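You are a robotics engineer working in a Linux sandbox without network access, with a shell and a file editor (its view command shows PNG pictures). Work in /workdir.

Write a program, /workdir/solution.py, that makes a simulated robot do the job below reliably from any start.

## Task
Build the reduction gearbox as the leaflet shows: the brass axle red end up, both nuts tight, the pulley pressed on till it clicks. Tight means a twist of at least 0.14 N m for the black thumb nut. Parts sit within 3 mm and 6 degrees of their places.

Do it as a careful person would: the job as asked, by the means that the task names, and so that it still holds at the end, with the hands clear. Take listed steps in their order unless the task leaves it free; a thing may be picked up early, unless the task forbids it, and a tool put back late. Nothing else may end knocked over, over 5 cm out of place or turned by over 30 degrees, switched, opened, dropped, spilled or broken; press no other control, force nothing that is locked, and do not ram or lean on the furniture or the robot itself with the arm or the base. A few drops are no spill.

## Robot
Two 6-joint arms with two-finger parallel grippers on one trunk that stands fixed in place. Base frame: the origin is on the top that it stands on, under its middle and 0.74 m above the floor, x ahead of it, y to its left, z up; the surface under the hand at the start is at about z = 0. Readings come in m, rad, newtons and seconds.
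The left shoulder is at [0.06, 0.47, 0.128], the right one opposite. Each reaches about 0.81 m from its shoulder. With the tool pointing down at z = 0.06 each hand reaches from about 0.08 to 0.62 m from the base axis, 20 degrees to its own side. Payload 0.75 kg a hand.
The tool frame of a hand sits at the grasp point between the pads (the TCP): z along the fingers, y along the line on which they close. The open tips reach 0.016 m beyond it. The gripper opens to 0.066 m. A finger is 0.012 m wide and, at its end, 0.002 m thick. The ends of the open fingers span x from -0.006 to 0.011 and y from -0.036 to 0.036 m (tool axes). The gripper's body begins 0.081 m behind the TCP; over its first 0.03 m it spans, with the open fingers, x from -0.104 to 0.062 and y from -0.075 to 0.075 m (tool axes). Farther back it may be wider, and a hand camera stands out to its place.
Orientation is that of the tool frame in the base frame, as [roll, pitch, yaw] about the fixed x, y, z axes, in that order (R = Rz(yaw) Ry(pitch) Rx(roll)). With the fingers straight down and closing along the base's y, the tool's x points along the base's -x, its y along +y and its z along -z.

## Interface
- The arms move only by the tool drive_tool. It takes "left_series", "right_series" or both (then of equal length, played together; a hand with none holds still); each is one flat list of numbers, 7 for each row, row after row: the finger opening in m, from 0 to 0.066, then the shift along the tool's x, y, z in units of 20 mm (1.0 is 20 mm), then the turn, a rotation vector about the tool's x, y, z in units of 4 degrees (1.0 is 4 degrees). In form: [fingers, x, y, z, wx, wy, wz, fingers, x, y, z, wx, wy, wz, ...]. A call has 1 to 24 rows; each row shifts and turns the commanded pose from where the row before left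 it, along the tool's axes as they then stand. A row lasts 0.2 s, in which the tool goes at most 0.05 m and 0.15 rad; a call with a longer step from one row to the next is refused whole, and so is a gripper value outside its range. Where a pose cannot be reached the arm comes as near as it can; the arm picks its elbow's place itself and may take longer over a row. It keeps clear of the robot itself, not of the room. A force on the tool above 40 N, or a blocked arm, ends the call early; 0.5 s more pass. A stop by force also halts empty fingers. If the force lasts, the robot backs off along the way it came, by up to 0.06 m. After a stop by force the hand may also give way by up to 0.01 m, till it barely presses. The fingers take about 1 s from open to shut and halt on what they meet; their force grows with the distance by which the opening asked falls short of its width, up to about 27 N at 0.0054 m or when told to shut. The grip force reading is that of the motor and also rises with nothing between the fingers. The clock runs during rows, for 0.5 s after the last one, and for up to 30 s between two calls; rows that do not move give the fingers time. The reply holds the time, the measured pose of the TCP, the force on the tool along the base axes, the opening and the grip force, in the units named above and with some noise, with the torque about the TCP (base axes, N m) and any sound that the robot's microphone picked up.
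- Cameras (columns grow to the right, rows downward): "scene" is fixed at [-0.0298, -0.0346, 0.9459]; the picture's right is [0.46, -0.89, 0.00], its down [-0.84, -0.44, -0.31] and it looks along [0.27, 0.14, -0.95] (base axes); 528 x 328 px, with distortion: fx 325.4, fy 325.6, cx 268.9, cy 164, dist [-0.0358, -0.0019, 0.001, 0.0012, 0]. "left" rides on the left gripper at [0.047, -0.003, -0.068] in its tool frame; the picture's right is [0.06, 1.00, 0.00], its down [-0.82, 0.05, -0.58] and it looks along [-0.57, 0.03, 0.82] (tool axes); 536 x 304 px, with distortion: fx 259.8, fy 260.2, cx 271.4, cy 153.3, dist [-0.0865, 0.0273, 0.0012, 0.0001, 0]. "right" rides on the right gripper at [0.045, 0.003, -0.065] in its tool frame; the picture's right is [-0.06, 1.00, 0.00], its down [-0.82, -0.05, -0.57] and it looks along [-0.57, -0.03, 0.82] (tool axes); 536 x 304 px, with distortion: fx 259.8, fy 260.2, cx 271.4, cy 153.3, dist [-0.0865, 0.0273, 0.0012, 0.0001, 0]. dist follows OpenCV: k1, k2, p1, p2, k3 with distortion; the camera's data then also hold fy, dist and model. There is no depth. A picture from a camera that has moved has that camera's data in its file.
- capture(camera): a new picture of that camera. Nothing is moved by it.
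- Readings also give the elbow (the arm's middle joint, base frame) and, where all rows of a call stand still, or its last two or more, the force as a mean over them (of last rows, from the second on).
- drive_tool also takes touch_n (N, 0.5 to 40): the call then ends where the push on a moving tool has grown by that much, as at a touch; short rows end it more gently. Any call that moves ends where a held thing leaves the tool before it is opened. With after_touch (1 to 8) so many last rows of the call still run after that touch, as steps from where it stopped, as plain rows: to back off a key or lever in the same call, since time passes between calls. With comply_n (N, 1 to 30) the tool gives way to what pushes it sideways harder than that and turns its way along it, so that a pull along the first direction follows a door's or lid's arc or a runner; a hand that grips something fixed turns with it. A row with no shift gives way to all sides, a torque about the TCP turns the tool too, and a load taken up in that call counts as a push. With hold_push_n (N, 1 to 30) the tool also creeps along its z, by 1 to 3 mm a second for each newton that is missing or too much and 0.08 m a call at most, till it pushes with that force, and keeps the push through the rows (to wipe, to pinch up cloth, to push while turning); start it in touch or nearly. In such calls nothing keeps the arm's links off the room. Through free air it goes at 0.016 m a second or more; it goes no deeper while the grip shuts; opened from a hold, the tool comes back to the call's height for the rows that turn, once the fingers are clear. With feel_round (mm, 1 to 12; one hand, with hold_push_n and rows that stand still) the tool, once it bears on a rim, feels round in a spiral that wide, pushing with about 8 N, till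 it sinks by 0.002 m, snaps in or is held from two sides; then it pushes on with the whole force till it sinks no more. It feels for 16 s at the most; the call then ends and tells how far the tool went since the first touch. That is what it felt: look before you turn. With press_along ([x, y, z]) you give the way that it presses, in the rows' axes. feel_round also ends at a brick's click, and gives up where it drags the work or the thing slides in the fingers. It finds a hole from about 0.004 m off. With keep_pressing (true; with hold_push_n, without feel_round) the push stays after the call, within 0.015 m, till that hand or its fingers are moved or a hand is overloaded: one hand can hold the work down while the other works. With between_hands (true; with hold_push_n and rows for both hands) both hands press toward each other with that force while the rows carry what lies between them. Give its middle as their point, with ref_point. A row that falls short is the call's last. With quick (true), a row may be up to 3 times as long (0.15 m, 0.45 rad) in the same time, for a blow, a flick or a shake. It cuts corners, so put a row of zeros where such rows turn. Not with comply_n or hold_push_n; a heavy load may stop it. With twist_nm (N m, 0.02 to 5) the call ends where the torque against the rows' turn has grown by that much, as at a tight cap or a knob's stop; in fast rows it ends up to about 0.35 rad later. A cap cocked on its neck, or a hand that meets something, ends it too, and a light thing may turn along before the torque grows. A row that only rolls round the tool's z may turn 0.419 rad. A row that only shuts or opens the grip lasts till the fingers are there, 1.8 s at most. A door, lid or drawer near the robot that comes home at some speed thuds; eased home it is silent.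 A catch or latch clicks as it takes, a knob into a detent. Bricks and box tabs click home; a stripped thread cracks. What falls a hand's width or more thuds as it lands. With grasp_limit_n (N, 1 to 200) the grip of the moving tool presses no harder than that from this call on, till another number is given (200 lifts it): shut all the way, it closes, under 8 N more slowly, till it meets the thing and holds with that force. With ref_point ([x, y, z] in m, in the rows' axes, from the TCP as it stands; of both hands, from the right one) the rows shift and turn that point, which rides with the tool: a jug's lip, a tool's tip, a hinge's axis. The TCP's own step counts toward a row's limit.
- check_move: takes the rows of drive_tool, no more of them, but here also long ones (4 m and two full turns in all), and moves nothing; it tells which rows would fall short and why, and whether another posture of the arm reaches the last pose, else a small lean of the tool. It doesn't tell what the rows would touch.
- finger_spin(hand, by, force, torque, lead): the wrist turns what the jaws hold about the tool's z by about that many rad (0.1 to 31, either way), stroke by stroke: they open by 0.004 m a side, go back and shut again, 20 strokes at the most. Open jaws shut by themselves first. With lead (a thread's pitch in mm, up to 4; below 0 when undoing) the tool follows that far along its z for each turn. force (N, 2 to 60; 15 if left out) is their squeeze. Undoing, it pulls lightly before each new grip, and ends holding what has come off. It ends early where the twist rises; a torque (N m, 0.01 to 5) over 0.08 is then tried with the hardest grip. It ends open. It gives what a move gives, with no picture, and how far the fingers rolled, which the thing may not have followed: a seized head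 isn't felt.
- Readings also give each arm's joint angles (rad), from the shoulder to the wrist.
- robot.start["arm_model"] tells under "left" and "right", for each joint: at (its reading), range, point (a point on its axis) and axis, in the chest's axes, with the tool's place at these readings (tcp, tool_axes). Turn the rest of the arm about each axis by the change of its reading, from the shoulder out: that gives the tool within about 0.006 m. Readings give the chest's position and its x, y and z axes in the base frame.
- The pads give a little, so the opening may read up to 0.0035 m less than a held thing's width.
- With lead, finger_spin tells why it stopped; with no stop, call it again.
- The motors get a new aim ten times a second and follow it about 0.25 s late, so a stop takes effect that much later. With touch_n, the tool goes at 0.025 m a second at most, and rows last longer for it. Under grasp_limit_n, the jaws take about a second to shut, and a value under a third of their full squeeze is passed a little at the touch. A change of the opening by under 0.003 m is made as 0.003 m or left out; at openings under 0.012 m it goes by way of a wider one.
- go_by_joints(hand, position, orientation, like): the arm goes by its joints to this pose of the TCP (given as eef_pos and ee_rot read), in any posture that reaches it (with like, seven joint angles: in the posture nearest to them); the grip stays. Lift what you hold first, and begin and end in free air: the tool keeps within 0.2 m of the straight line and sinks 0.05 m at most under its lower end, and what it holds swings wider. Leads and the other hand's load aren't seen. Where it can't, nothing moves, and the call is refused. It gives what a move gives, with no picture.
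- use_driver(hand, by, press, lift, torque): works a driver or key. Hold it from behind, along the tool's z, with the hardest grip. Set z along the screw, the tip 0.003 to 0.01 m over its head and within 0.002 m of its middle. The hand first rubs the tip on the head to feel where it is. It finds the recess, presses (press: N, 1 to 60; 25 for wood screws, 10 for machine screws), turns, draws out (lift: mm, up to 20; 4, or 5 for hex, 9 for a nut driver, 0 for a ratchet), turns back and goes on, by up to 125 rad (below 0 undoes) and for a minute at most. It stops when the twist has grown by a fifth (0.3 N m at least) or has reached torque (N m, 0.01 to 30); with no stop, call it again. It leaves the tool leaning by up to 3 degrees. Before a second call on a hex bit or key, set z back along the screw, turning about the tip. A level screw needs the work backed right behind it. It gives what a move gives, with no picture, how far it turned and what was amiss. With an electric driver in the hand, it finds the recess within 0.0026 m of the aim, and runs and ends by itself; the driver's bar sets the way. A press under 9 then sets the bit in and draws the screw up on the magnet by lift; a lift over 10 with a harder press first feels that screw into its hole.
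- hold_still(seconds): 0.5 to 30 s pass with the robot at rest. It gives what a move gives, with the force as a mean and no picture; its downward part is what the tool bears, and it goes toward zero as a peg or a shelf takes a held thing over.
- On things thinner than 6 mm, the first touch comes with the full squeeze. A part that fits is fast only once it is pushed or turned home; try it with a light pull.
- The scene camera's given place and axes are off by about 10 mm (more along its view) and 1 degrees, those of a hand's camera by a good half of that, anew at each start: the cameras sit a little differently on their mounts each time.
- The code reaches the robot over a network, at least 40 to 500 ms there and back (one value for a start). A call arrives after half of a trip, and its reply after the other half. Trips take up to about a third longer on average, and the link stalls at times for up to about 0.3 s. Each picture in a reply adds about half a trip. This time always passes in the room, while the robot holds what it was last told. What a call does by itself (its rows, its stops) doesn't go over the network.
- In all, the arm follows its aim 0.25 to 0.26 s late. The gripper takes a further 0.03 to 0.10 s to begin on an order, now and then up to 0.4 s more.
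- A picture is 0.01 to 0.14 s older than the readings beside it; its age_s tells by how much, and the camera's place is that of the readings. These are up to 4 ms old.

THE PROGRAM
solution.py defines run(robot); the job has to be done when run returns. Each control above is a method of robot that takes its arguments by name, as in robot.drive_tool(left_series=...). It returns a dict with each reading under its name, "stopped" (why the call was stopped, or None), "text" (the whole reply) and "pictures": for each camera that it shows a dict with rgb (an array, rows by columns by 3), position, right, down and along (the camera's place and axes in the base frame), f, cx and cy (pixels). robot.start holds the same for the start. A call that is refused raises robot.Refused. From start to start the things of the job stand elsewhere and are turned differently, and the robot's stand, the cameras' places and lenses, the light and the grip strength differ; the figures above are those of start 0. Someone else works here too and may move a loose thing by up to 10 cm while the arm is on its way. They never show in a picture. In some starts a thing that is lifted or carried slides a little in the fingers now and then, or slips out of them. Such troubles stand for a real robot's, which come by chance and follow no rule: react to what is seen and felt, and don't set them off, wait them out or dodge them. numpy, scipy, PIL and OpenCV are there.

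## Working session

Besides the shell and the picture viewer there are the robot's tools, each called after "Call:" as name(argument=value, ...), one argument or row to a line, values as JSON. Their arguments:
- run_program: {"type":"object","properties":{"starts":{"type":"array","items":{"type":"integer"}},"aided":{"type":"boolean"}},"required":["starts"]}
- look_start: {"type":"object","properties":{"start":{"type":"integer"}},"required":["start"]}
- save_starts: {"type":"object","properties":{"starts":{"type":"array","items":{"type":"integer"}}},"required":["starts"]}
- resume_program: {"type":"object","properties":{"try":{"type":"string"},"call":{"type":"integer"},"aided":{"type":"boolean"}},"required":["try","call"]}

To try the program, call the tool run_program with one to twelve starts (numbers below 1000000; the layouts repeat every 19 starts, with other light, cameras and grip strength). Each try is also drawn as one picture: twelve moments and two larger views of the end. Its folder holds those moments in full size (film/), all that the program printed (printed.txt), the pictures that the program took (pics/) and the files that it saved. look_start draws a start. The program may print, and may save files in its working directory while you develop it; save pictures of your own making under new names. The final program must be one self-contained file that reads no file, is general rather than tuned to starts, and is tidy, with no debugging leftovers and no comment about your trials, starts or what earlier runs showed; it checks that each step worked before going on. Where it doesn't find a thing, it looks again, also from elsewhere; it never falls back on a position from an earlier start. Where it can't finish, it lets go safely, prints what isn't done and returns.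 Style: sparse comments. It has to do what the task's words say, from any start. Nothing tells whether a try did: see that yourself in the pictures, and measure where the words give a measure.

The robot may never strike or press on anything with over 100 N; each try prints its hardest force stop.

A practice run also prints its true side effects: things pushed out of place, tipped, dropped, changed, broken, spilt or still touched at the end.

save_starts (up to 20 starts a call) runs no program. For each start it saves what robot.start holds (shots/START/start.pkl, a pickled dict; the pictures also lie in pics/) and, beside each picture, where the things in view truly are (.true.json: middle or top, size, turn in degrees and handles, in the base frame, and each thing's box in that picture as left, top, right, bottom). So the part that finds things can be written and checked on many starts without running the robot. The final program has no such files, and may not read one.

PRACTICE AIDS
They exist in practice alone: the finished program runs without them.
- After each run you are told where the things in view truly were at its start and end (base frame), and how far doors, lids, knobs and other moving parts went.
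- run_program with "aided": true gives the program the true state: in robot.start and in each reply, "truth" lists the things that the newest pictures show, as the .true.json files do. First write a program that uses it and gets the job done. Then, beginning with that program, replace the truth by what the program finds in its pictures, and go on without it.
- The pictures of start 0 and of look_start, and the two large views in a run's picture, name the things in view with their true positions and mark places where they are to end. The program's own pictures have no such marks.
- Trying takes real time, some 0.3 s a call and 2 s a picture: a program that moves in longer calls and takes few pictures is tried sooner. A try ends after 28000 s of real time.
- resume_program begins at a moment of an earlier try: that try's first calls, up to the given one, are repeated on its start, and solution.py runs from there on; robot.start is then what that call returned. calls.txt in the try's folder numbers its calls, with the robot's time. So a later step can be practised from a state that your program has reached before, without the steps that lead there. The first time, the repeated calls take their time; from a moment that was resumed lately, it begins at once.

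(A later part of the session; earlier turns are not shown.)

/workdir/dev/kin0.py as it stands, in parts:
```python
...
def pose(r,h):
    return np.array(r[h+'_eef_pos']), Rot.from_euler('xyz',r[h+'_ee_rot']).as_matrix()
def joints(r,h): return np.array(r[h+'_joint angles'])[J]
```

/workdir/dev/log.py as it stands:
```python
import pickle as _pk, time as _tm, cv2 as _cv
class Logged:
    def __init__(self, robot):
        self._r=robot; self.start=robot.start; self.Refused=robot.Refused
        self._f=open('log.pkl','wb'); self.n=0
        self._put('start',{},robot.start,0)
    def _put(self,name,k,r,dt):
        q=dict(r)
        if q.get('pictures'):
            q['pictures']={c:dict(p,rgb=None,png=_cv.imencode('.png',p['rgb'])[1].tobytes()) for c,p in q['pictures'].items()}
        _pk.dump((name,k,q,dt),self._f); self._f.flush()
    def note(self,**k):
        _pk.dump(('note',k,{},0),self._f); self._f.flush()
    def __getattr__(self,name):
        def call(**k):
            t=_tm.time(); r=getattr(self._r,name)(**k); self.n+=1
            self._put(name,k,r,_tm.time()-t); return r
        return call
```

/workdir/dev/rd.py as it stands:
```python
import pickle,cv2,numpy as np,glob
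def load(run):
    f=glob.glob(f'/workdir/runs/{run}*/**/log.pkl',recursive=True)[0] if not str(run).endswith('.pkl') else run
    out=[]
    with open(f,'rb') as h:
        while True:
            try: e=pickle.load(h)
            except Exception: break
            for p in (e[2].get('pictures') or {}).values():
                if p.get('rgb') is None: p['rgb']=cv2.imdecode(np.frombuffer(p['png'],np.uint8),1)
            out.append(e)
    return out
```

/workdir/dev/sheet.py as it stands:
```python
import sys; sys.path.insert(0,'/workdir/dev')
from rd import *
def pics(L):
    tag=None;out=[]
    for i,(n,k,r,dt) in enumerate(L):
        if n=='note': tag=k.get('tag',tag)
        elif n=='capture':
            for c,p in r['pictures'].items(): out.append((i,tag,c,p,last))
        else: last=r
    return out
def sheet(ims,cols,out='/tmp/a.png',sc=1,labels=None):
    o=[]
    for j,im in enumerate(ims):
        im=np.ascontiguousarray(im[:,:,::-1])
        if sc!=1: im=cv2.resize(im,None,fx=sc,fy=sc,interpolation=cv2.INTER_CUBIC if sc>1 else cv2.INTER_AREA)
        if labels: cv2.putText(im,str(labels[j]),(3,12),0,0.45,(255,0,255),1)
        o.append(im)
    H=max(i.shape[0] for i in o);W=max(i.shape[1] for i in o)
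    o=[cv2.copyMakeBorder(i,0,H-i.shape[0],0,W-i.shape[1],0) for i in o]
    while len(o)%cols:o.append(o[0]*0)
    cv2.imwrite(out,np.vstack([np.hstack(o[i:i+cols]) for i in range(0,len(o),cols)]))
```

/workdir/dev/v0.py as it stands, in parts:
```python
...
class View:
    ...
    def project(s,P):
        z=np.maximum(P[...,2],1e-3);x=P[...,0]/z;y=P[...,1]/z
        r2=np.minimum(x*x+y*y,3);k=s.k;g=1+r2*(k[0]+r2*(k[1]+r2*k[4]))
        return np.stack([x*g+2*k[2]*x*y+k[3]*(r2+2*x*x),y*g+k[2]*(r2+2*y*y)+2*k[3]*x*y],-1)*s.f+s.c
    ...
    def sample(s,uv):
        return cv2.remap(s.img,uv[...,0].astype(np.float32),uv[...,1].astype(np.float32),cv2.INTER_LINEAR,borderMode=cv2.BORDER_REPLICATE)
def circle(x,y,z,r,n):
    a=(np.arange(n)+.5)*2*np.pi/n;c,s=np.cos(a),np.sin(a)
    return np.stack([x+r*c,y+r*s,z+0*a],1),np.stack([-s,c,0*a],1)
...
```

View /tmp/a.png

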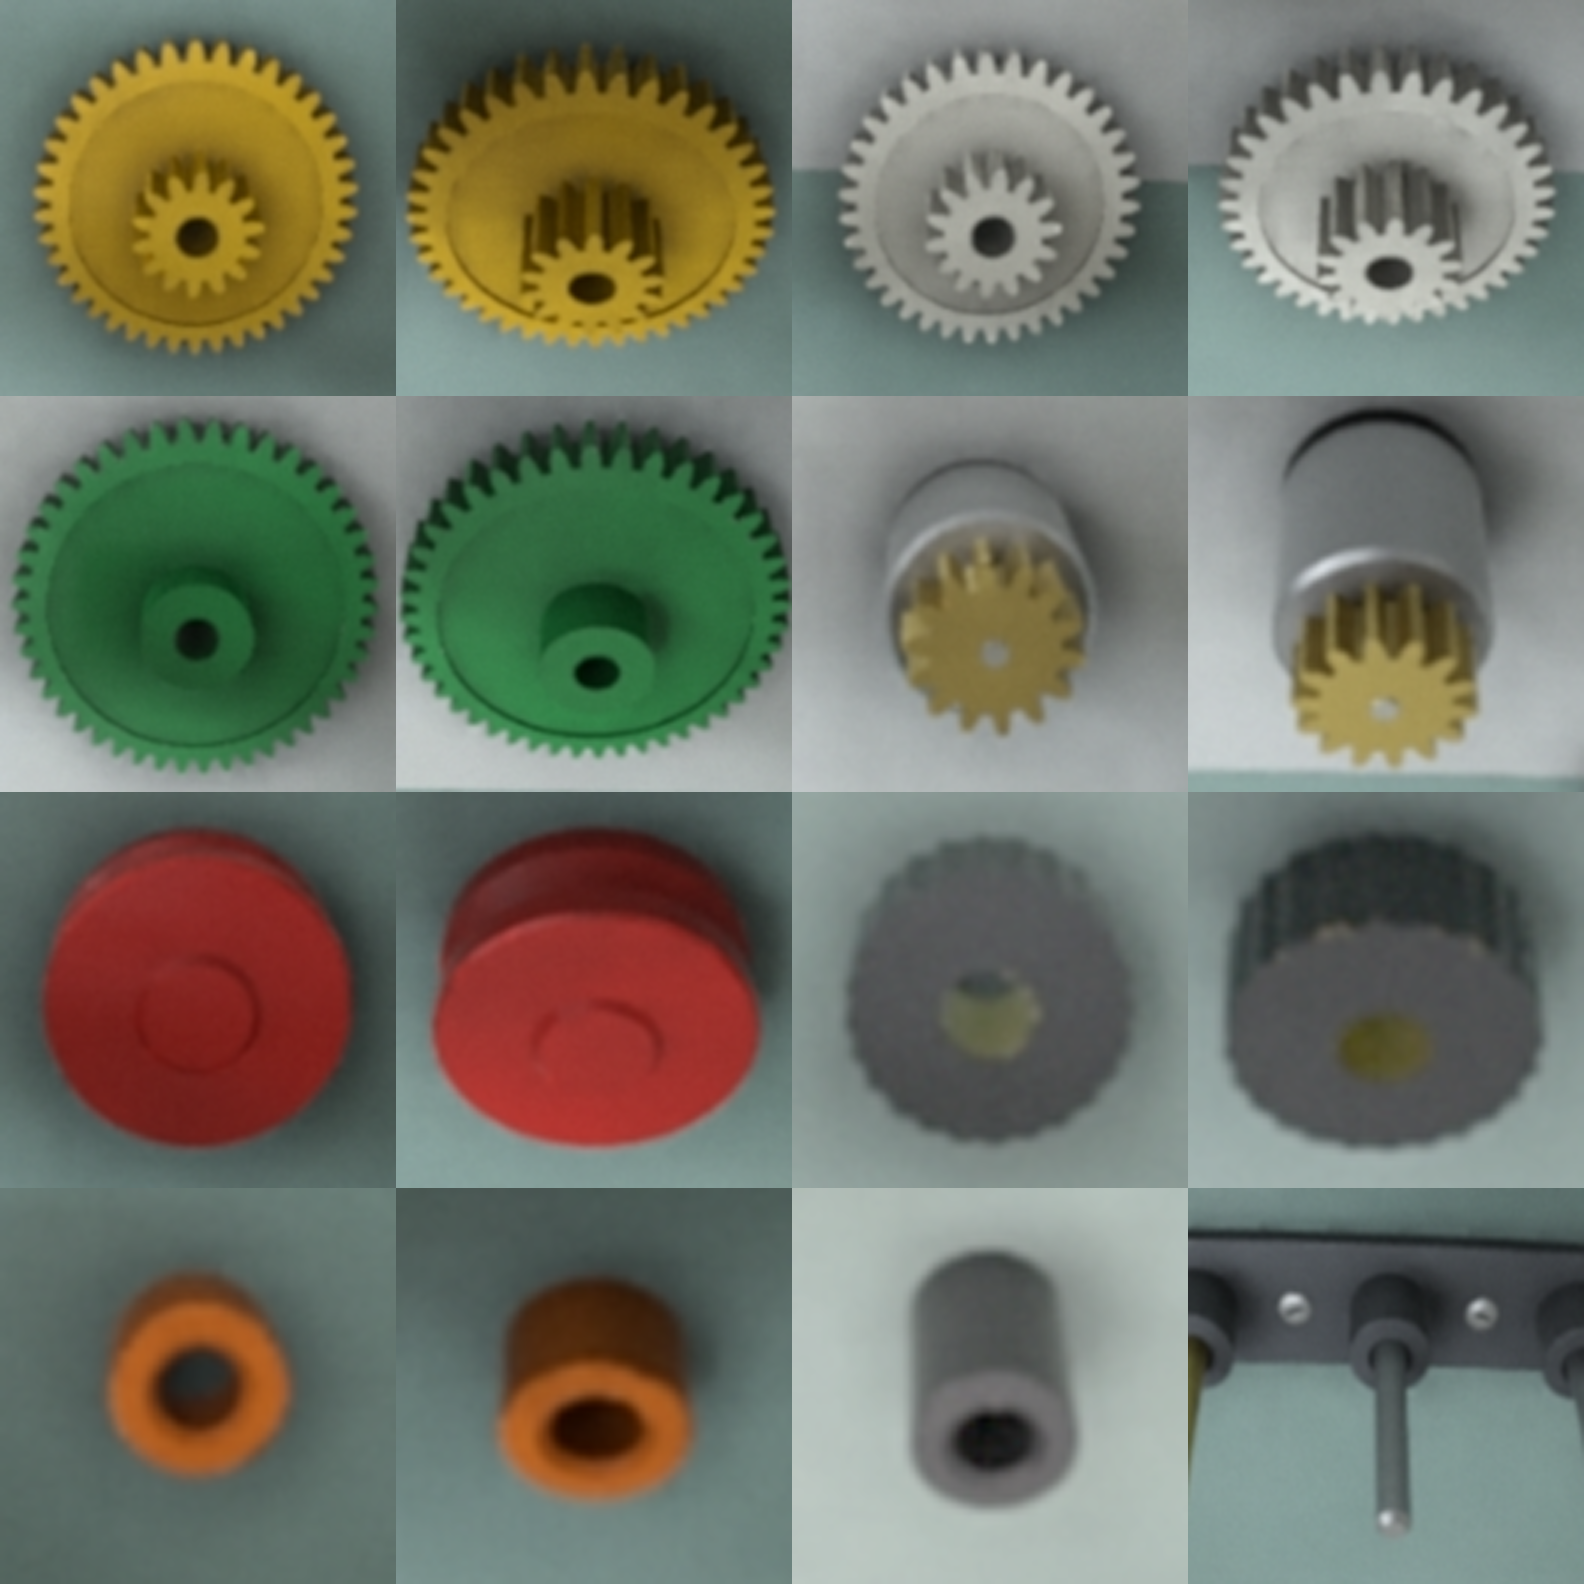

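```bash
cd /workdir/dev; cat > stiff.py <<'E'
from rd import *; from kin0 import *
np.set_printoptions(suppress=True,linewidth=200,precision=3)
for run,h in(('004','left'),('005','left'),('005','right')):
    L=load(run); K=Kin(L[0][2],h);p,R=pose(L[0][2],h);D=[];qp=None
    for n,k,r,dt in L[1:]:
        if n not in('drive_tool','hold_still'):continue
        s=np.array(k.get(h+'_series',[])).reshape(-1,7)
        if not len(s):continue
        for row in s: p=p+R@row[1:4]*0.02; R=R@rv(row[4:]*np.radians(4))
        q=joints(r,h); qm=K.ik(*pose(r,h),q); qc=K.ik(p,R,q)
        _,Rt,Jm,A,P=K.fk(qm,True);tau=Jm.T@np.r_[r[h+'_wrist_force'],r[h+'_moment']]
        D.append(np.r_[qm-qc,tau,qm-(qp if qp is not None else qm),qm]);qp=qm
    D=np.array(D)[1:]
    print(run,h)
    for j in range(6):
        e,t,dq=D[:,j],D[:,6+j],D[:,12+j];c=np.polyfit(e,t,1)
        up,dn=dq>0.002,dq<-0.002
        print(j,'k',c.round(2),'res',np.std(t-np.polyval(c,e)).round(3),'e up %.1f+-%.1f dn %.1f+-%.1f'%(e[up].mean()*1e3,e[up].std()*1e3,e[dn].mean()*1e3,e[dn].std()*1e3) if up.sum()>2 else '', 'tau up %.2f dn %.2f'%(t[up].mean(),t[dn].mean()) if up.sum()>2 else '')
E
python3 stiff.py; cat > parts0.py <<'E'
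from bed0 import *; from kin0 import Kin,pose,joints
from scipy.optimize import least_squares
L=load('005'); P={p[0]:p for p in pics(L)}
K=Kin(L[0][2],'left');dq=np.radians([-0.54,-0.17,0.16,0.52,1.03,-2.02]);mt=np.r_[-1.86,-3.27,-1.32,np.radians([-0.75,-0.41,0.08])]
X0=inv(T(pose(L[0][2],'left')[1],pose(L[0][2],'left')[0]*1000))@View(L[0][2]['pictures']['left']).pose
def cam(i):
    v=View(P[i][3]);Tt=v.pose@inv(X0);q=K.ik(Tt[:3,3]/1000,Tt[:3,:3],joints(P[i][4],'left'));p,R=K.fk(q+dq)
    return v,T(R,p*1000)@tw(mt)@X0
def teeth(n,z,ph,ra,rf,wa=0.13,wf=0.3):
    a=(np.arange(n))*2*np.pi/n+ph;pit=2*np.pi/n;P=[];Tn=[]
    f=lambda r,b:np.stack([r*np.cos(a+b*pit),r*np.sin(a+b*pit),z+0*a],1)
    for s in(-1,1):
        A,B=f(ra,s*wa),f(rf,s*wf);P+=[A*.4+B*.6,A*.7+B*.3];t=(A-B)/np.linalg.norm(A-B,axis=1)[:,None];Tn+=[t,t]
    P+=[f(ra,0),f(rf,.5)];Tn+=[f(1,n/4)*[1,1,0],f(1,n/4+.5)*[1,1,0]]
    return np.vstack(P),np.vstack(Tn)
if __name__=='__main__':
  for name,i,c,rs in(('Y',83,(389,237),[(6,25),(16,7.5)]),('W',113,(189,97),[(6,22.5),(16,7.5)]),('G',133,(140,285),[(6,27.5)]),('M',123,(131,37),[(36,8.5)])):
    v,C=cam(i)
    for z,r in rs:
        best=(0,)
        for dx in np.arange(-4,4.1,.5):
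          for dy in np.arange(-4,4.1,.5):
            for r2 in(r-1,r,r+1):
                p=v.sample(v.project(ap(inv(C),circle(c[0]+dx,c[1]+dy,z,r2,256)[0]))[None])[0]
                F=np.abs(np.fft.rfft(p,axis=0)).sum(1);n=F[9:60].argmax()+9
                if F[n]>best[0]:best=(F[n].round(1),n,dx,dy,r2)
        print(name,z,best)
E
python3 parts0.py
```

```text
004 left
0 k [16.78 -0.04] res 0.226 e up -3.3+-1.0 dn 6.1+-0.6 tau up -0.08 dn 0.05
1 k [-22.95   0.45] res 0.374 e up -0.1+-2.2 dn 25.8+-4.0 tau up 0.55 dn -0.26
2 k [99.39  0.04] res 0.407 e up -9.4+-3.1 dn 6.9+-4.1 tau up -1.06 dn 0.95
3 k [-3.58 -0.04] res 0.097  
4 k [-151.43    0.25] res 0.535 e up 1.6+-1.5 dn 3.6+-2.3 tau up 0.44 dn -0.73
5 k [ 5.95 -0.02] res 0.024 e up -0.7+-2.9 dn 9.7+-0.4 tau up -0.04 dn 0.03
005 left
0 k [17.29  0.02] res 0.265 e up -3.9+-3.9 dn 2.7+-3.6 tau up -0.04 dn 0.08
1 k [-4.25  0.14] res 0.329 e up -0.7+-8.0 dn 16.1+-11.5 tau up 0.15 dn 0.09
2 k [51.75  0.07] res 0.599 e up -7.6+-6.8 dn 11.1+-9.2 tau up -0.64 dn 0.94
3 k [-2.5  -0.03] res 0.104 e up -10.7+-5.1 dn -1.9+-4.7 tau up 0.05 dn -0.05
4 k [-23.3    0.09] res 0.551 e up -1.6+-6.9 dn 4.0+-5.5 tau up 0.46 dn -0.32
5 k [ 2.57 -0.01] res 0.026 e up -4.2+-3.8 dn 7.7+-5.7 tau up -0.03 dn 0.02
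005 right
0 k [3.95 0.07] res 0.307 e up -1.9+-3.1 dn 3.6+-2.8 tau up 0.08 dn 0.06
1 k [-8.3  0.2] res 0.302 e up -12.9+-8.4 dn 12.5+-3.6 tau up 0.28 dn 0.05
2 k [71.88 -0.54] res 0.505 e up -1.8+-5.3 dn 20.1+-5.6 tau up -0.78 dn 1.08
3 k [-2.71  0.01] res 0.141 e up -1.3+-4.1 dn 4.8+-4.4 tau up -0.01 dn -0.01
4 k [-24.85  -0.11] res 0.743 e up -9.0+-3.7 dn -5.1+-5.6 tau up 0.56 dn -0.43
5 k [ 2.7 -0. ] res 0.024 e up -7.2+-3.6 dn 7.4+-5.6 tau up -0.03 dn 0.02
Y 6 (np.float32(37.0), np.int64(40), np.float64(-4.0), np.float64(3.0), 24)
Y 16 (np.float32(31.7), np.int64(14), np.float64(-4.0), np.float64(3.0), 8.5)
W 6 (np.float32(52.3), np.int64(36), np.float64(-2.5), np.float64(2.0), 21.5)
W 16 (np.float32(43.1), np.int64(14), np.float64(-2.5), np.float64(2.0), 8.5)
G 6 (np.float32(16.4), np.int64(43), np.float64(-4.0), np.float64(2.5), 26.5)
M 36 (np.float32(16.2), np.int64(15), np.float64(-3.0), np.float64(1.5), 9.5)
```

```bash
mkdir -p /workdir/src; cd /workdir/src; cat > a_geo.py <<'E'
"""Builds the reduction gearbox of the leaflet. Lengths are in mm, angles in rad."""
import itertools
from math import acos, asin, atan2, cos, hypot, pi, radians, sin

import cv2
import numpy as np
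from numpy.linalg import norm
from scipy.spatial.transform import Rotation

UP = np.array([0., 0., 1.])


class Trouble(Exception):
    """A step that did not work."""


# ---------------------------------------------------------------- geometry

def rot(*vector):
    return cv2.Rodrigues(np.array(vector, float))[0]


def rotvec(R):
    return Rotation.from_matrix(R).as_rotvec()


def frame(R=np.eye(3), p=(0, 0, 0)):
    M = np.eye(4)
    M[:3, :3], M[:3, 3] = R, p
    return M


def shift(*p):
    return frame(p=p)


def flat(x, y, yaw=0., z=0.):
    return frame(rot(0, 0, yaw), (x, y, z))


def inv(M):
    return frame(M[:3, :3].T, -M[:3, :3].T @ M[:3, 3])


def apply(M, points):
    return np.asarray(points, float) @ M[:3, :3].T + M[:3, 3]


def twist(x):
    return frame(rot(*x[3:]), x[:3])


def untwist(M):
    return np.r_[M[:3, 3], rotvec(M[:3, :3])]


def skew(p):
    return np.array([[0, -p[2], p[1]], [p[2], 0, -p[0]], [-p[1], p[0], 0]])


def adjoint(M):
    A = np.zeros((6, 6))
    A[:3, :3] = A[3:, 3:] = M[:3, :3]
    A[:3, 3:] = skew(M[:3, 3]) @ M[:3, :3]
    return A


def wrap(angle, period=2 * pi):
    return (angle + period / 2) % period - period / 2


def heading(M):
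    return atan2(M[1, 0] - M[0, 1], M[0, 0] + M[1, 1])


def tool_down(yaw, lean=0.):
    """Fingers down; the hand camera looks toward yaw, and lean swings the tips that way."""
    return rot(0, 0, yaw) @ rot(0, pi - lean, 0)


def grid(*axes):
    return np.stack(np.meshgrid(*axes, indexing='ij'), -1).reshape(-1, len(axes)).astype(float)

E
cat > d_arm.py <<'E'

# ---------------------------------------------------------------- arms

JOINTS = [0, 1, 3, 4, 5, 6]
OPEN = 66.


class Arm:
    """One arm. Joint values q are the motors' readings; pose(q) is where the tool truly is."""

    def __init__(self, robot, side):
        self.robot, self.side = robot, side
        start = robot.start
        model = start['arm_model'][side]
        points = np.array(model['point']) * 1000
        self.shoulder = points[1] + np.array(start['chest position']) * 1000
        upper = points[3] - points[1]
        self.upper, self.fore = norm(upper), norm(points[5] - points[3])
        self.hand = norm(np.array(model['tcp']) * 1000 - points[5])
        self.bend = asin(np.cross(model['axis'][1], UP) @ upper / self.upper) - model['at'][1]
        self.mirror = np.sign(model['axis'][0][2])
        self.signs = np.array([self.mirror, 1, 1, self.mirror, 1, self.mirror])
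        self.low, self.high = np.array(model['range'])[JOINTS].T
        self.errors = np.zeros(len(ERROR_PRIOR))
        self.band = np.array([4., 13., 10., 3.5, 1.5, 6.]) / 1000
        self.sag = np.zeros(6)
        self.grip = OPEN
        self.read(start)
        self.aim = self.q.copy()
        self.told_mount = inv(self.chain(self.q)[0]) @ camera_pose(start['pictures'][side])
        self.finger_mount = self.mount = self.told_mount

    def chain(self, q):
        """The tool's frame, and each joint's axis and a point on it."""
        R1 = rot(0, 0, q[0])
        elbow = self.shoulder + R1 @ [sin(q[1] + self.bend), 0, cos(q[1] + self.bend)] * self.upper
        R3 = R1 @ rot(0, q[1] + q[2] - pi / 2, 0)
        wrist = elbow + R3[:, 0] * self.fore
        R4 = R3 @ rot(q[3], 0, 0)
        R = R4 @ rot(0, q[4] + pi / 2, 0) @ rot(0, 0, q[5])
        axes = np.array([UP, R1[:, 1], R1[:, 1], R3[:, 0], R4[:, 1], R[:, 2]])
        points = np.array([self.shoulder, self.shoulder, elbow, wrist, wrist, wrist])
        return frame(R, wrist + R[:, 2] * self.hand), axes, points

    def solve(self, T):
        d = T[:3, 3] - T[:3, 2] * self.hand - self.shoulder
        span = min(norm(d), self.upper + self.fore - 0.01)
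        inner = acos((self.upper ** 2 + span ** 2 - self.fore ** 2) / (2 * self.upper * span))
        outer = acos((span ** 2 - self.upper ** 2 - self.fore ** 2) / (2 * self.upper * self.fore))
        q = [atan2(d[1], d[0]), atan2(hypot(d[0], d[1]), d[2]) - inner - self.bend, outer + self.bend]
        W = (rot(0, 0, q[0]) @ rot(0, q[1] + q[2] - pi / 2, 0)).T @ T[:3, :3] @ rot(0, -pi / 2, 0)
        return np.array(q + [atan2(W[1, 0], -W[2, 0]), acos(np.clip(W[0, 0], -1, 1)), atan2(W[0, 1], W[0, 2])])

    def jacobian(self, q, point=None):
        T, axes, points = self.chain(q)
        point = T[:3, 3] if point is None else point
        return np.vstack([np.cross(axes, point - points).T, axes.T])

    def error_terms(self, q):
        """How zero offsets, give under the arm's weight and play turn each joint."""
        T, axes, points = self.chain(q)
        lever = np.cross(apply(T, HAND_MASS) - points, -UP)
        load = (lever * axes).sum(1) / 100
        return np.hstack([np.eye(6), np.diag(load - [0, 4.5, 2.8, 0, 0, 0])[:, 1:5],
                          np.diag(np.tanh(load * 15))[:, 3:5]])

    def links(self, q):
        return q + self.error_terms(q) @ self.errors

    def pose(self, q=None):
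        return self.chain(self.links(self.q if q is None else q))[0]

    def joints(self, T):
        q = self.solve(T)
        return q - self.error_terms(q - self.errors[:6]) @ self.errors

    def read(self, reply):
        side = self.side
        self.reply = reply
        R = Rotation.from_euler('xyz', reply[side + '_ee_rot']).as_matrix()
        self.q = self.solve(frame(R, np.array(reply[side + '_eef_pos']) * 1000))
        self.gap = reply[side + '_finger_gap'] * 1000
        self.force = np.array(reply.get(side + '_mean force', reply[side + '_wrist_force']))

    def send(self, aims, **options):
        """Plays a list of joint aims, one row each."""
        for first in range(0, len(aims), 24):
            series, last = [], self.chain(self.aim)[0]
            for aim in aims[first:first + 24]:
                T = self.chain(aim)[0]
                step = untwist(inv(last) @ T)
                series += [self.grip / 1000, *(step[:3] / 20), *(step[3:] / radians(4))]
                last, self.aim = T, aim
            self.read(self.robot.drive_tool(**{self.side + '_series': [float(v) for v in series]}, **options))

    def track(self, path, centre=True):
        """Moves along a joint path; each aim leads by the joint's friction."""
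        start, aims, last = self.q, [], self.q
        way = np.zeros(6)
        for q in path:
            way = np.where(abs(q - last) > 0.0005, np.sign(q - last), way)
            aims.append(q - self.sag + way * self.band)
            last = q
        edge = aims[-1]
        aims += [edge] + [last - self.sag] * centre
        self.send(self.spaced(aims))
        moved = (way != 0) & ((self.q - start) * way > 0.001)
        miss = self.q - last
        self.sag += np.where(way != 0, np.where(moved, 0.5, 0.7) * miss, 0)
        return miss

    def spaced(self, aims):
        out, last = [], self.aim
        for aim in aims:
            step = untwist(inv(self.chain(last)[0]) @ self.chain(aim)[0])
            n = int(max(norm(step[:3]) / 42, norm(step[3:]) / 0.135, abs(aim - last).max() / 0.2)) + 1
            out += [last + (aim - last) * (i + 1) / n for i in range(n)]
            last = aim
        return out

    def line(self, T, step=30.):
        """Joint path on which the wrist goes straight and the tool turns evenly."""
        q0, q1 = self.q, self.joints(T)
        A, B = self.chain(q0)[0], self.chain(q1)[0]
        spin = q1[5] - q0[5]
        n = int(max(norm(B[:3, 3] - A[:3, 3]) / step, abs(q1 - q0).max() / 0.13)) + 1
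        path = []
        for t in np.arange(1, n + 1) / n:
            z = A[:3, 2] * (1 - t) + B[:3, 2] * t
            z /= norm(z)
            y = np.cross(z, [1, 0, 0])
            y /= norm(y)
            q = self.solve(frame(np.c_[np.cross(y, z), y, z], A[:3, 3] * (1 - t) + B[:3, 3] * t))
            path.append(np.r_[q[:5], q0[5] + spin * t])
        return path

    def go(self, T, step=30.):
        return self.track(self.line(T, step))

    def fingers(self, gap, **options):
        self.grip = gap
        self.send([self.aim], **options)

    def sync(self):
        """Gives the arm an absolute aim at the place where it stands."""
        self.aim = self.q.copy()
        T = self.chain(self.aim)[0]
        self.read(self.robot.go_by_joints(
            hand=self.side, position=(T[:3, 3] / 1000).tolist(),
            orientation=Rotation.from_matrix(T[:3, :3]).as_euler('xyz').tolist(),
            like=np.insert(self.aim * self.signs, 2, 0).tolist()))


HAND_MASS = np.array([-10., 0., -110.])
ERROR_PRIOR = np.radians([0.7, 0.7, 0.7, 2.5, 2.5, 3., .1, .1, .5, .5, .2, .2])


def camera_pose(picture):
    U, _, V = np.linalg.svd(np.array([picture['right'], picture['down'], picture['along']]).T)
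    return frame(U @ V, np.array(picture['position']) * 1000)

E
cd ..; cat src/a_geo.py src/d_arm.py dev/log.py > solution.py; cat >> solution.py <<'E'
def run(robot):
    np.set_printoptions(suppress=True,linewidth=200,precision=1)
    robot=Logged(robot)
    rng=np.random.default_rng(0)
    A=Arm(robot,'left');B=Arm(robot,'right')
    print(A.upper,A.fore,A.hand,A.bend,B.upper,B.fore,B.hand,B.bend,(A.q*A.signs-np.array(robot.start['left_joint angles'])[JOINTS])*1000)
    B.go(frame(tool_down(0),(280,-470,220)))
    for arm,p in((A,(300,50,130)),):
        arm.go(frame(tool_down(-1),p))
        for i in range(3):
            q=arm.q;t=arm.reply['clock'];arm.sync();print('sync',(arm.q-q)*1000,arm.reply['clock']-t,arm.sag*1000)
            print('miss',arm.go(frame(tool_down(-1),p+rng.uniform(-20,20,3)))*1000)
        for i in range(14):
            T=frame(tool_down(-1),p+rng.uniform(-1,1,3)*(20 if i<5 else 3))
            s=''
            for k in range(4):
                m=arm.go(T);s+='%-20s'%((arm.pose()-T)[:3,3])
                if k==0:m0=m
            print(s,m0*1000,m*1000)
    A.fingers(0)
    A.go(frame(tool_down(-1),(230,150,130)))
    A.go(frame(tool_down(-1),(230,150,30)))
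    A.go(frame(tool_down(-1),(230,150,30)))
    a0=A.chain(A.aim)[0]
    for dz in list(range(3,31,3))+[36,42,48,54,48,36,24,12,0]:
        q=A.solve(shift(0,0,-dz)@a0);A.send([q]*3)
        print(dz,A.pose()[:3,3],(A.q-A.aim)*1000,A.force,np.array(A.reply['left_moment'])*100,A.reply['stopped'])
    A.go(frame(tool_down(-1),(230,150,130)))
E
```

```text
(no output)
```

Call:
run_program(
  starts=[1],
)

```text
start 1: the program ran to its end; ended at 120 s after 88 calls; force stops 2, the hardest at 43 N; side effects: none; picture: runs/006_start1/film.png
truly, at the start (base frame, m): gearbox bed middle [0.311, -0.011, 0.041], turned -91.0 degrees; pinion motor middle [0.131, 0.037, 0.018], turned 87.0 degrees; short steel axle middle [0.23, 0.373, 0.031], turned -90.0 degrees; long output axle middle [0.23, 0.297, 0.037], turned -90.0 degrees; short collar middle [0.417, 0.178, 0.005], turned 9.0 degrees; long collar middle [0.224, 0.004, 0.009], turned 37.0 degrees; white nylon gear middle [0.189, 0.097, 0.008], turned 74.0 degrees; yellow nylon gear middle [0.389, 0.237, 0.008], turned 102.0 degrees; green nylon gear middle [0.14, 0.285, 0.007], turned 29.0 degrees; bridge plate middle [0.415, 0.05, 0.015], turned -90.0 degrees; black thumb nut middle [0.323, 0.2, 0.006], turned 33.0 degrees; black thumb nut middle [0.246, -0.047, 0.006], turned 142.0 degrees; output pulley middle [0.247, 0.21, 0.007], turned -18.0 degrees; tall spacer middle [0.345, -0.285, 0.014], turned -90.0 degrees; leaflet middle [0.61, 0.07, 0.133], turned -92.0 degrees; long battery cell middle [0.273, -0.315, 0.012], turned -90.0 degrees
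truly, at the end (base frame, m): gearbox bed middle [0.311, -0.011, 0.041], turned -91.0 degrees; pinion motor middle [0.131, 0.037, 0.018], turned 87.0 degrees; short steel axle middle [0.23, 0.373, 0.031], turned -90.0 degrees; long output axle middle [0.23, 0.297, 0.037], turned -90.0 degrees; long collar middle [0.224, 0.004, 0.009], turned 37.0 degrees; white nylon gear middle [0.189, 0.097, 0.008], turned 74.0 degrees; yellow nylon gear middle [0.389, 0.237, 0.008], turned 102.0 degrees; green nylon gear middle [0.14, 0.285, 0.007], turned 29.0 degrees; bridge plate middle [0.415, 0.05, 0.015], turned -90.0 degrees; black thumb nut middle [0.323, 0.2, 0.006], turned 33.0 degrees; black thumb nut middle [0.246, -0.047, 0.006], turned 142.0 degrees; output pulley middle [0.247, 0.21, 0.007], turned -18.0 degrees; robot chassis middle [0.31, -0.56, 0.042], turned -90.0 degrees; drive wheel middle [0.365, -0.41, 0.03], turned 90.0 degrees; yellow drive motor middle [0.245, -0.415, 0.011], turned -90.0 degrees; tall spacer middle [0.345, -0.335, 0.014], turned -90.0 degrees
]    [ 0.9 -1.4  0.6]    [-0.7  1.3 -1.4]    [-0.1  0.3  0.9]     [ 0.7 -1.8  2.4 -3.8  2.2  1.8] [ 0.5  0.8 -4.1 -0.7  6.3  1.2]
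[ 2.3 -0.4  0.3]    [ 1.   0.3 -1.3]    [ 0.2  1.4 -0.2]    [0.6 0.3 0.5]        [ 4.3  5.3 -9.5 -1.6  4.2  3.1] [ 1.2 -0.3 -1.1  0.4  1.4  0.7]
[ 0.7 -1.7 -1.4]    [-0.1 -1.   0.1]    [-0.6  0.4 -0.2]    [-1.   0.6  1.7]     [-0.6  9.  -9.8  0.3  2.8  0.9] [-0.5 -4.   0.8 -1.7  4.1 -3.7]
3 [231.3 146.6  31.3] [-3.  10.8  3.   0.4 -0.6 -4.3] [ 0.1 -0.8  0.6] [4. 1. 2.] None
6 [231.6 146.3  30.1] [-2.9  5.7  3.2  0.9 -0.7 -3.5] [ 0.1 -0.8  0.8] [1. 4. 1.] None
9 [231.9 145.6  28. ] [-3.1  5.   0.6  1.1  0.6 -3.9] [-0.5 -0.7  0.8] [ 5. -1.  0.] None
12 [232.  145.9  24.6] [-2.6  4.2  3.5  1.3 -3.5 -3.5] [-0.1 -0.5  0.9] [ 1. -1.  6.] None
15 [232.2 145.6  21.9] [-2.5  4.6  1.7  1.3 -2.1 -3.4] [-0.3 -0.2  1. ] [ 4.  1. -1.] None
18 [232.  145.8  18.8] [-2.6  5.2  1.2  1.1 -0.2 -3.5] [-0.  -0.4  0.7] [5. 0. 1.] None
21 [232.  146.3  16.2] [-2.   3.2  2.5  1.1  0.5 -2.8] [ 0.2 -0.4  3.7] [8. 4. 2.] None
24 [232.  146.3  16.2] [-2.  -3.1 -0.5  1.1  9.8 -2.8] [-1.5  2.5 12.4] [22. 11.  0.] None
27 [232.  146.3  16.2] [-2.  -9.6 -3.3  1.1 19.1 -2.8] [-3.1  5.1 18.8] [33. 21. -1.] None
30 [232.  146.3  16.2] [ -2.1 -17.1  -4.5   1.4  25.8  -4.1] [-4.7  7.7 25.4] [41. 23.  0.] None
36 [231.7 146.3  16.4] [ -1.9 -33.8  -5.1  -0.6  38.   -3.7] [-5.7 11.1 37. ] [ 2. -1.  1.] stopped in row 3 (left hand): the force on the tool passed its limit at 42 N (the readings are from after the stop); the commanded pose is now the measured one
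42 [231.8 146.3  16.3] [ -1.7 -47.  -10.1  -0.6  56.2  -3.4] [-2.5  4.  10.8] [26. 10.  1.] None
48 [231.8 146.3  16.3] [ -1.7 -60.9 -14.5  -0.6  74.5  -3.5] [-5.6  9.4 23.6] [43. 19.  2.] None
54 [231.8 146.3  16.4] [ -1.8 -76.3 -17.   -0.4  90.3  -3.7] [-7.8 14.3 35.5] [-4. -2. -3.] stopped in row 3 (left hand): the force on the tool passed its limit at 43 N (the readings are from after the stop); the commanded pose is now the measured one
48 [229.9 149.5  16.8] [ -2.4 -61.9 -15.5  -0.1  95.5  -4.6] [-0.   0.5 -1.3] [-5. -2.  0.] None
36 [229.6 150.2  27.1] [ -2.1 -55.8 -17.2  -0.5  95.1  -4. ] [-0.5  0.  -1.2] [0. 1. 1.] None
24 [229.6 150.1  39.4] [ -2.3 -54.8 -19.5  -0.3  94.4  -4.3] [-0.1 -0.2 -1.9] [ 0. -3.  3.] None
12 [229.5 150.3  51.7] [ -2.2 -52.3 -23.8  -0.5  98.3  -4.1] [-0.1 -0.1 -1.7] [-2. -2.  1.] None
0 [229.5 150.   64.1] [ -2.7 -50.7 -27.1  -0.3  97.9  -4.7] [ 0.1 -0.1 -1.6] [-4. -4. -3.] None
```

```bash
cd /workdir; cat runs/006*/printed.txt
```

```text
305.9108857167394 300.04189707439195 199.73174509826924 0.1957057920146603 305.9264780956366 300.0042666363264 199.76070684696728 0.1957821712420479 [-0.4  0.2 -0.5 -0.4 -0.5  1.8]
sync [ 0.8  6.4  4.3 -0.5 -1.8  0.9] 0.9000000000000004 [-1.7  7.  -1.4  4.   0.7 -3. ]
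miss [-0.4  9.8 13.1 -0.8  3.1 -1.7]
sync [ 0.6 11.2 -2.  -1.8  1.7  0.9] 0.9000000000000004 [-2.  11.8  5.2  3.6  2.2 -3.8]
miss [ 2.8  8.1  8.3 -1.3 -4.5  1.6]
sync [-0.3  6.6  1.8  0.3  0.6 -0.3] 0.9000000000000004 [-0.6 15.9  9.3  2.9 -0.  -3. ]
miss [ 2.   4.8 -1.2  0.5 -1.6  3.5]
[-2.7 -0.8 -1.6]    [-0.1 -0.6  0.6]    [-0.2  0.7 -0.1]    [ 0.8 -0.5 -0.5]     [-4.2  3.5 -0.3 -3.7  3.7 -2.8] [ 2.3 -0.1  1.9 -3.6 -6.8 -0.4]
[-0.5  1.2  0. ]    [ 0.3 -0.1 -0.9]    [ 0.6  0.5 -3.1]    [ 0.  -1.8 -1.4]     [-0.3 -1.9  3.1  1.4  2.8 -0.7] [-0.1  4.4 -2.8 -4.5 -4.8  0.8]
[ 1.  -0.2  3.4]    [-0.4  2.   3.4]    [-0.7 -0.6 -1.2]    [ 0.5 -0.2 -0.8]     [ 2.  -7.5  0.1 -1.  -3.7  3.8] [-0.   2.  -0.6  1.6 -1.3  3.3]
[-0.3  2.  -0.4]    [ 0.6 -0.9 -0.1]    [-1.2  1.2 -1.1]    [ 0.4 -1.1 -0. ]     [ 0.9 -4.9  9.6  1.5 -2.5 -2.8] [ 0.1  0.6 -0.8 -1.2 -4.9 -5. ]
[ 1.1  1.7 -0.6]    [-0.3 -0.2  0.6]    [ 0.2 -0.  -1.4]    [ 0.6 -0.7  1.2]     [ 2.3 -1.4  4.2  3.5 -0.6  3.4] [-0.2  2.8 -8.6  1.6  5.9 -1.9]
[-1.5  1.   0.5]    [-0.5 -0.7  0. ]    [ 0.  -0.2  0. ]    [-0.4 -0.2 -0.2]     [-1.5 -6.3  8.5 -0.4 -2.2 -6.8] [-1.1  1.5 -1.9  0.5  2.4 -6.6]
[ 0.6 -0.6  0.5]    [ 0.6 -0.6 -0.2]    [ 0.7  0.5 -0.5]    [-0.6 -1.9  0.5]     [ 1.1  1.4 -3.9 -1.5  0.5  2.9] [-1.6  1.  -3.3 -3.4 -2.9  2.4]
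[-0.2  2.2 -1.5]    [ 0.2 -1.1 -0.3]    [ 0.5 -0.1  1.2]    [-1.3  1.5 -0.9]     [0.5 0.2 4.8 3.2 4.2 3.7] [-0.  -0.1  3.2 -2.   5.8  3.8]
[ 0.7 -2.9  1.2]    [ 0.4 -0.9 -0.1]    [ 0.3 -0.3 -0.6]    [-0.5 -0.2 -0.1]     [-1.3  3.1 -9.2 -1.1 -3.  -4.5] [-0.4 -0.5  1.  -1.6 -0.6  3.4]
[-0.6  1.4  1.2]    [-0.3  0.9  1.6]    [-0.7  1.3 -1.4]    [-0.5  0.2  1.2]     [-0.4 -7.5  8.2  1.7 -2.6  3. ] [-0.1 -2.1 -0.6 -1.6  2.6 -0.3]
[ 0.6  0.9 -1.2]    [ 0.1 -0.8  0.8]    [ 0.6 -2.   0.9]    [ 0.2  0.4 -0.6]     [ 1.2 -1.1  5.9  1.6 -4.7  0.6] [ 1.4  1.6 -0.4 -1.8  1.8  2.2]
[-0.9  0.7  0.2]    [ 0.9 -1.4  0.6]    [-0.7  1.3 -1.4]    [-0.1  0.3  0.9]     [ 0.7 -1.8  2.4 -3.8  2.2  1.8] [ 0.5  0.8 -4.1 -0.7  6.3  1.2]
[ 2.3 -0.4  0.3]    [ 1.   0.3 -1.3]    [ 0.2  1.4 -0.2]    [0.6 0.3 0.5]        [ 4.3  5.3 -9.5 -1.6  4.2  3.1] [ 1.2 -0.3 -1.1  0.4  1.4  0.7]
[ 0.7 -1.7 -1.4]    [-0.1 -1.   0.1]    [-0.6  0.4 -0.2]    [-1.   0.6  1.7]     [-0.6  9.  -9.8  0.3  2.8  0.9] [-0.5 -4.   0.8 -1.7  4.1 -3.7]
3 [231.3 146.6  31.3] [-3.  10.8  3.   0.4 -0.6 -4.3] [ 0.1 -0.8  0.6] [4. 1. 2.] None
6 [231.6 146.3  30.1] [-2.9  5.7  3.2  0.9 -0.7 -3.5] [ 0.1 -0.8  0.8] [1. 4. 1.] None
9 [231.9 145.6  28. ] [-3.1  5.   0.6  1.1  0.6 -3.9] [-0.5 -0.7  0.8] [ 5. -1.  0.] None
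12 [232.  145.9  24.6] [-2.6  4.2  3.5  1.3 -3.5 -3.5] [-0.1 -0.5  0.9] [ 1. -1.  6.] None
15 [232.2 145.6  21.9] [-2.5  4.6  1.7  1.3 -2.1 -3.4] [-0.3 -0.2  1. ] [ 4.  1. -1.] None
18 [232.  145.8  18.8] [-2.6  5.2  1.2  1.1 -0.2 -3.5] [-0.  -0.4  0.7] [5. 0. 1.] None
21 [232.  146.3  16.2] [-2.   3.2  2.5  1.1  0.5 -2.8] [ 0.2 -0.4  3.7] [8. 4. 2.] None
24 [232.  146.3  16.2] [-2.  -3.1 -0.5  1.1  9.8 -2.8] [-1.5  2.5 12.4] [22. 11.  0.] None
27 [232.  146.3  16.2] [-2.  -9.6 -3.3  1.1 19.1 -2.8] [-3.1  5.1 18.8] [33. 21. -1.] None
30 [232.  146.3  16.2] [ -2.1 -17.1  -4.5   1.4  25.8  -4.1] [-4.7  7.7 25.4] [41. 23.  0.] None
36 [231.7 146.3  16.4] [ -1.9 -33.8  -5.1  -0.6  38.   -3.7] [-5.7 11.1 37. ] [ 2. -1.  1.] stopped in row 3 (left hand): the force on the tool passed its limit at 42 N (the readings are from after the stop); the commanded pose is now the measured one
42 [231.8 146.3  16.3] [ -1.7 -47.  -10.1  -0.6  56.2  -3.4] [-2.5  4.  10.8] [26. 10.  1.] None
48 [231.8 146.3  16.3] [ -1.7 -60.9 -14.5  -0.6  74.5  -3.5] [-5.6  9.4 23.6] [43. 19.  2.] None
54 [231.8 146.3  16.4] [ -1.8 -76.3 -17.   -0.4  90.3  -3.7] [-7.8 14.3 35.5] [-4. -2. -3.] stopped in row 3 (left hand): the force on the tool passed its limit at 43 N (the readings are from after the stop); the commanded pose is now the measured one
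48 [229.9 149.5  16.8] [ -2.4 -61.9 -15.5  -0.1  95.5  -4.6] [-0.   0.5 -1.3] [-5. -2.  0.] None
36 [229.6 150.2  27.1] [ -2.1 -55.8 -17.2  -0.5  95.1  -4. ] [-0.5  0.  -1.2] [0. 1. 1.] None
24 [229.6 150.1  39.4] [ -2.3 -54.8 -19.5  -0.3  94.4  -4.3] [-0.1 -0.2 -1.9] [ 0. -3.  3.] None
12 [229.5 150.3  51.7] [ -2.2 -52.3 -23.8  -0.5  98.3  -4.1] [-0.1 -0.1 -1.7] [-2. -2.  1.] None
0 [229.5 150.   64.1] [ -2.7 -50.7 -27.1  -0.3  97.9  -4.7] [ 0.1 -0.1 -1.6] [-4. -4. -3.] None
```

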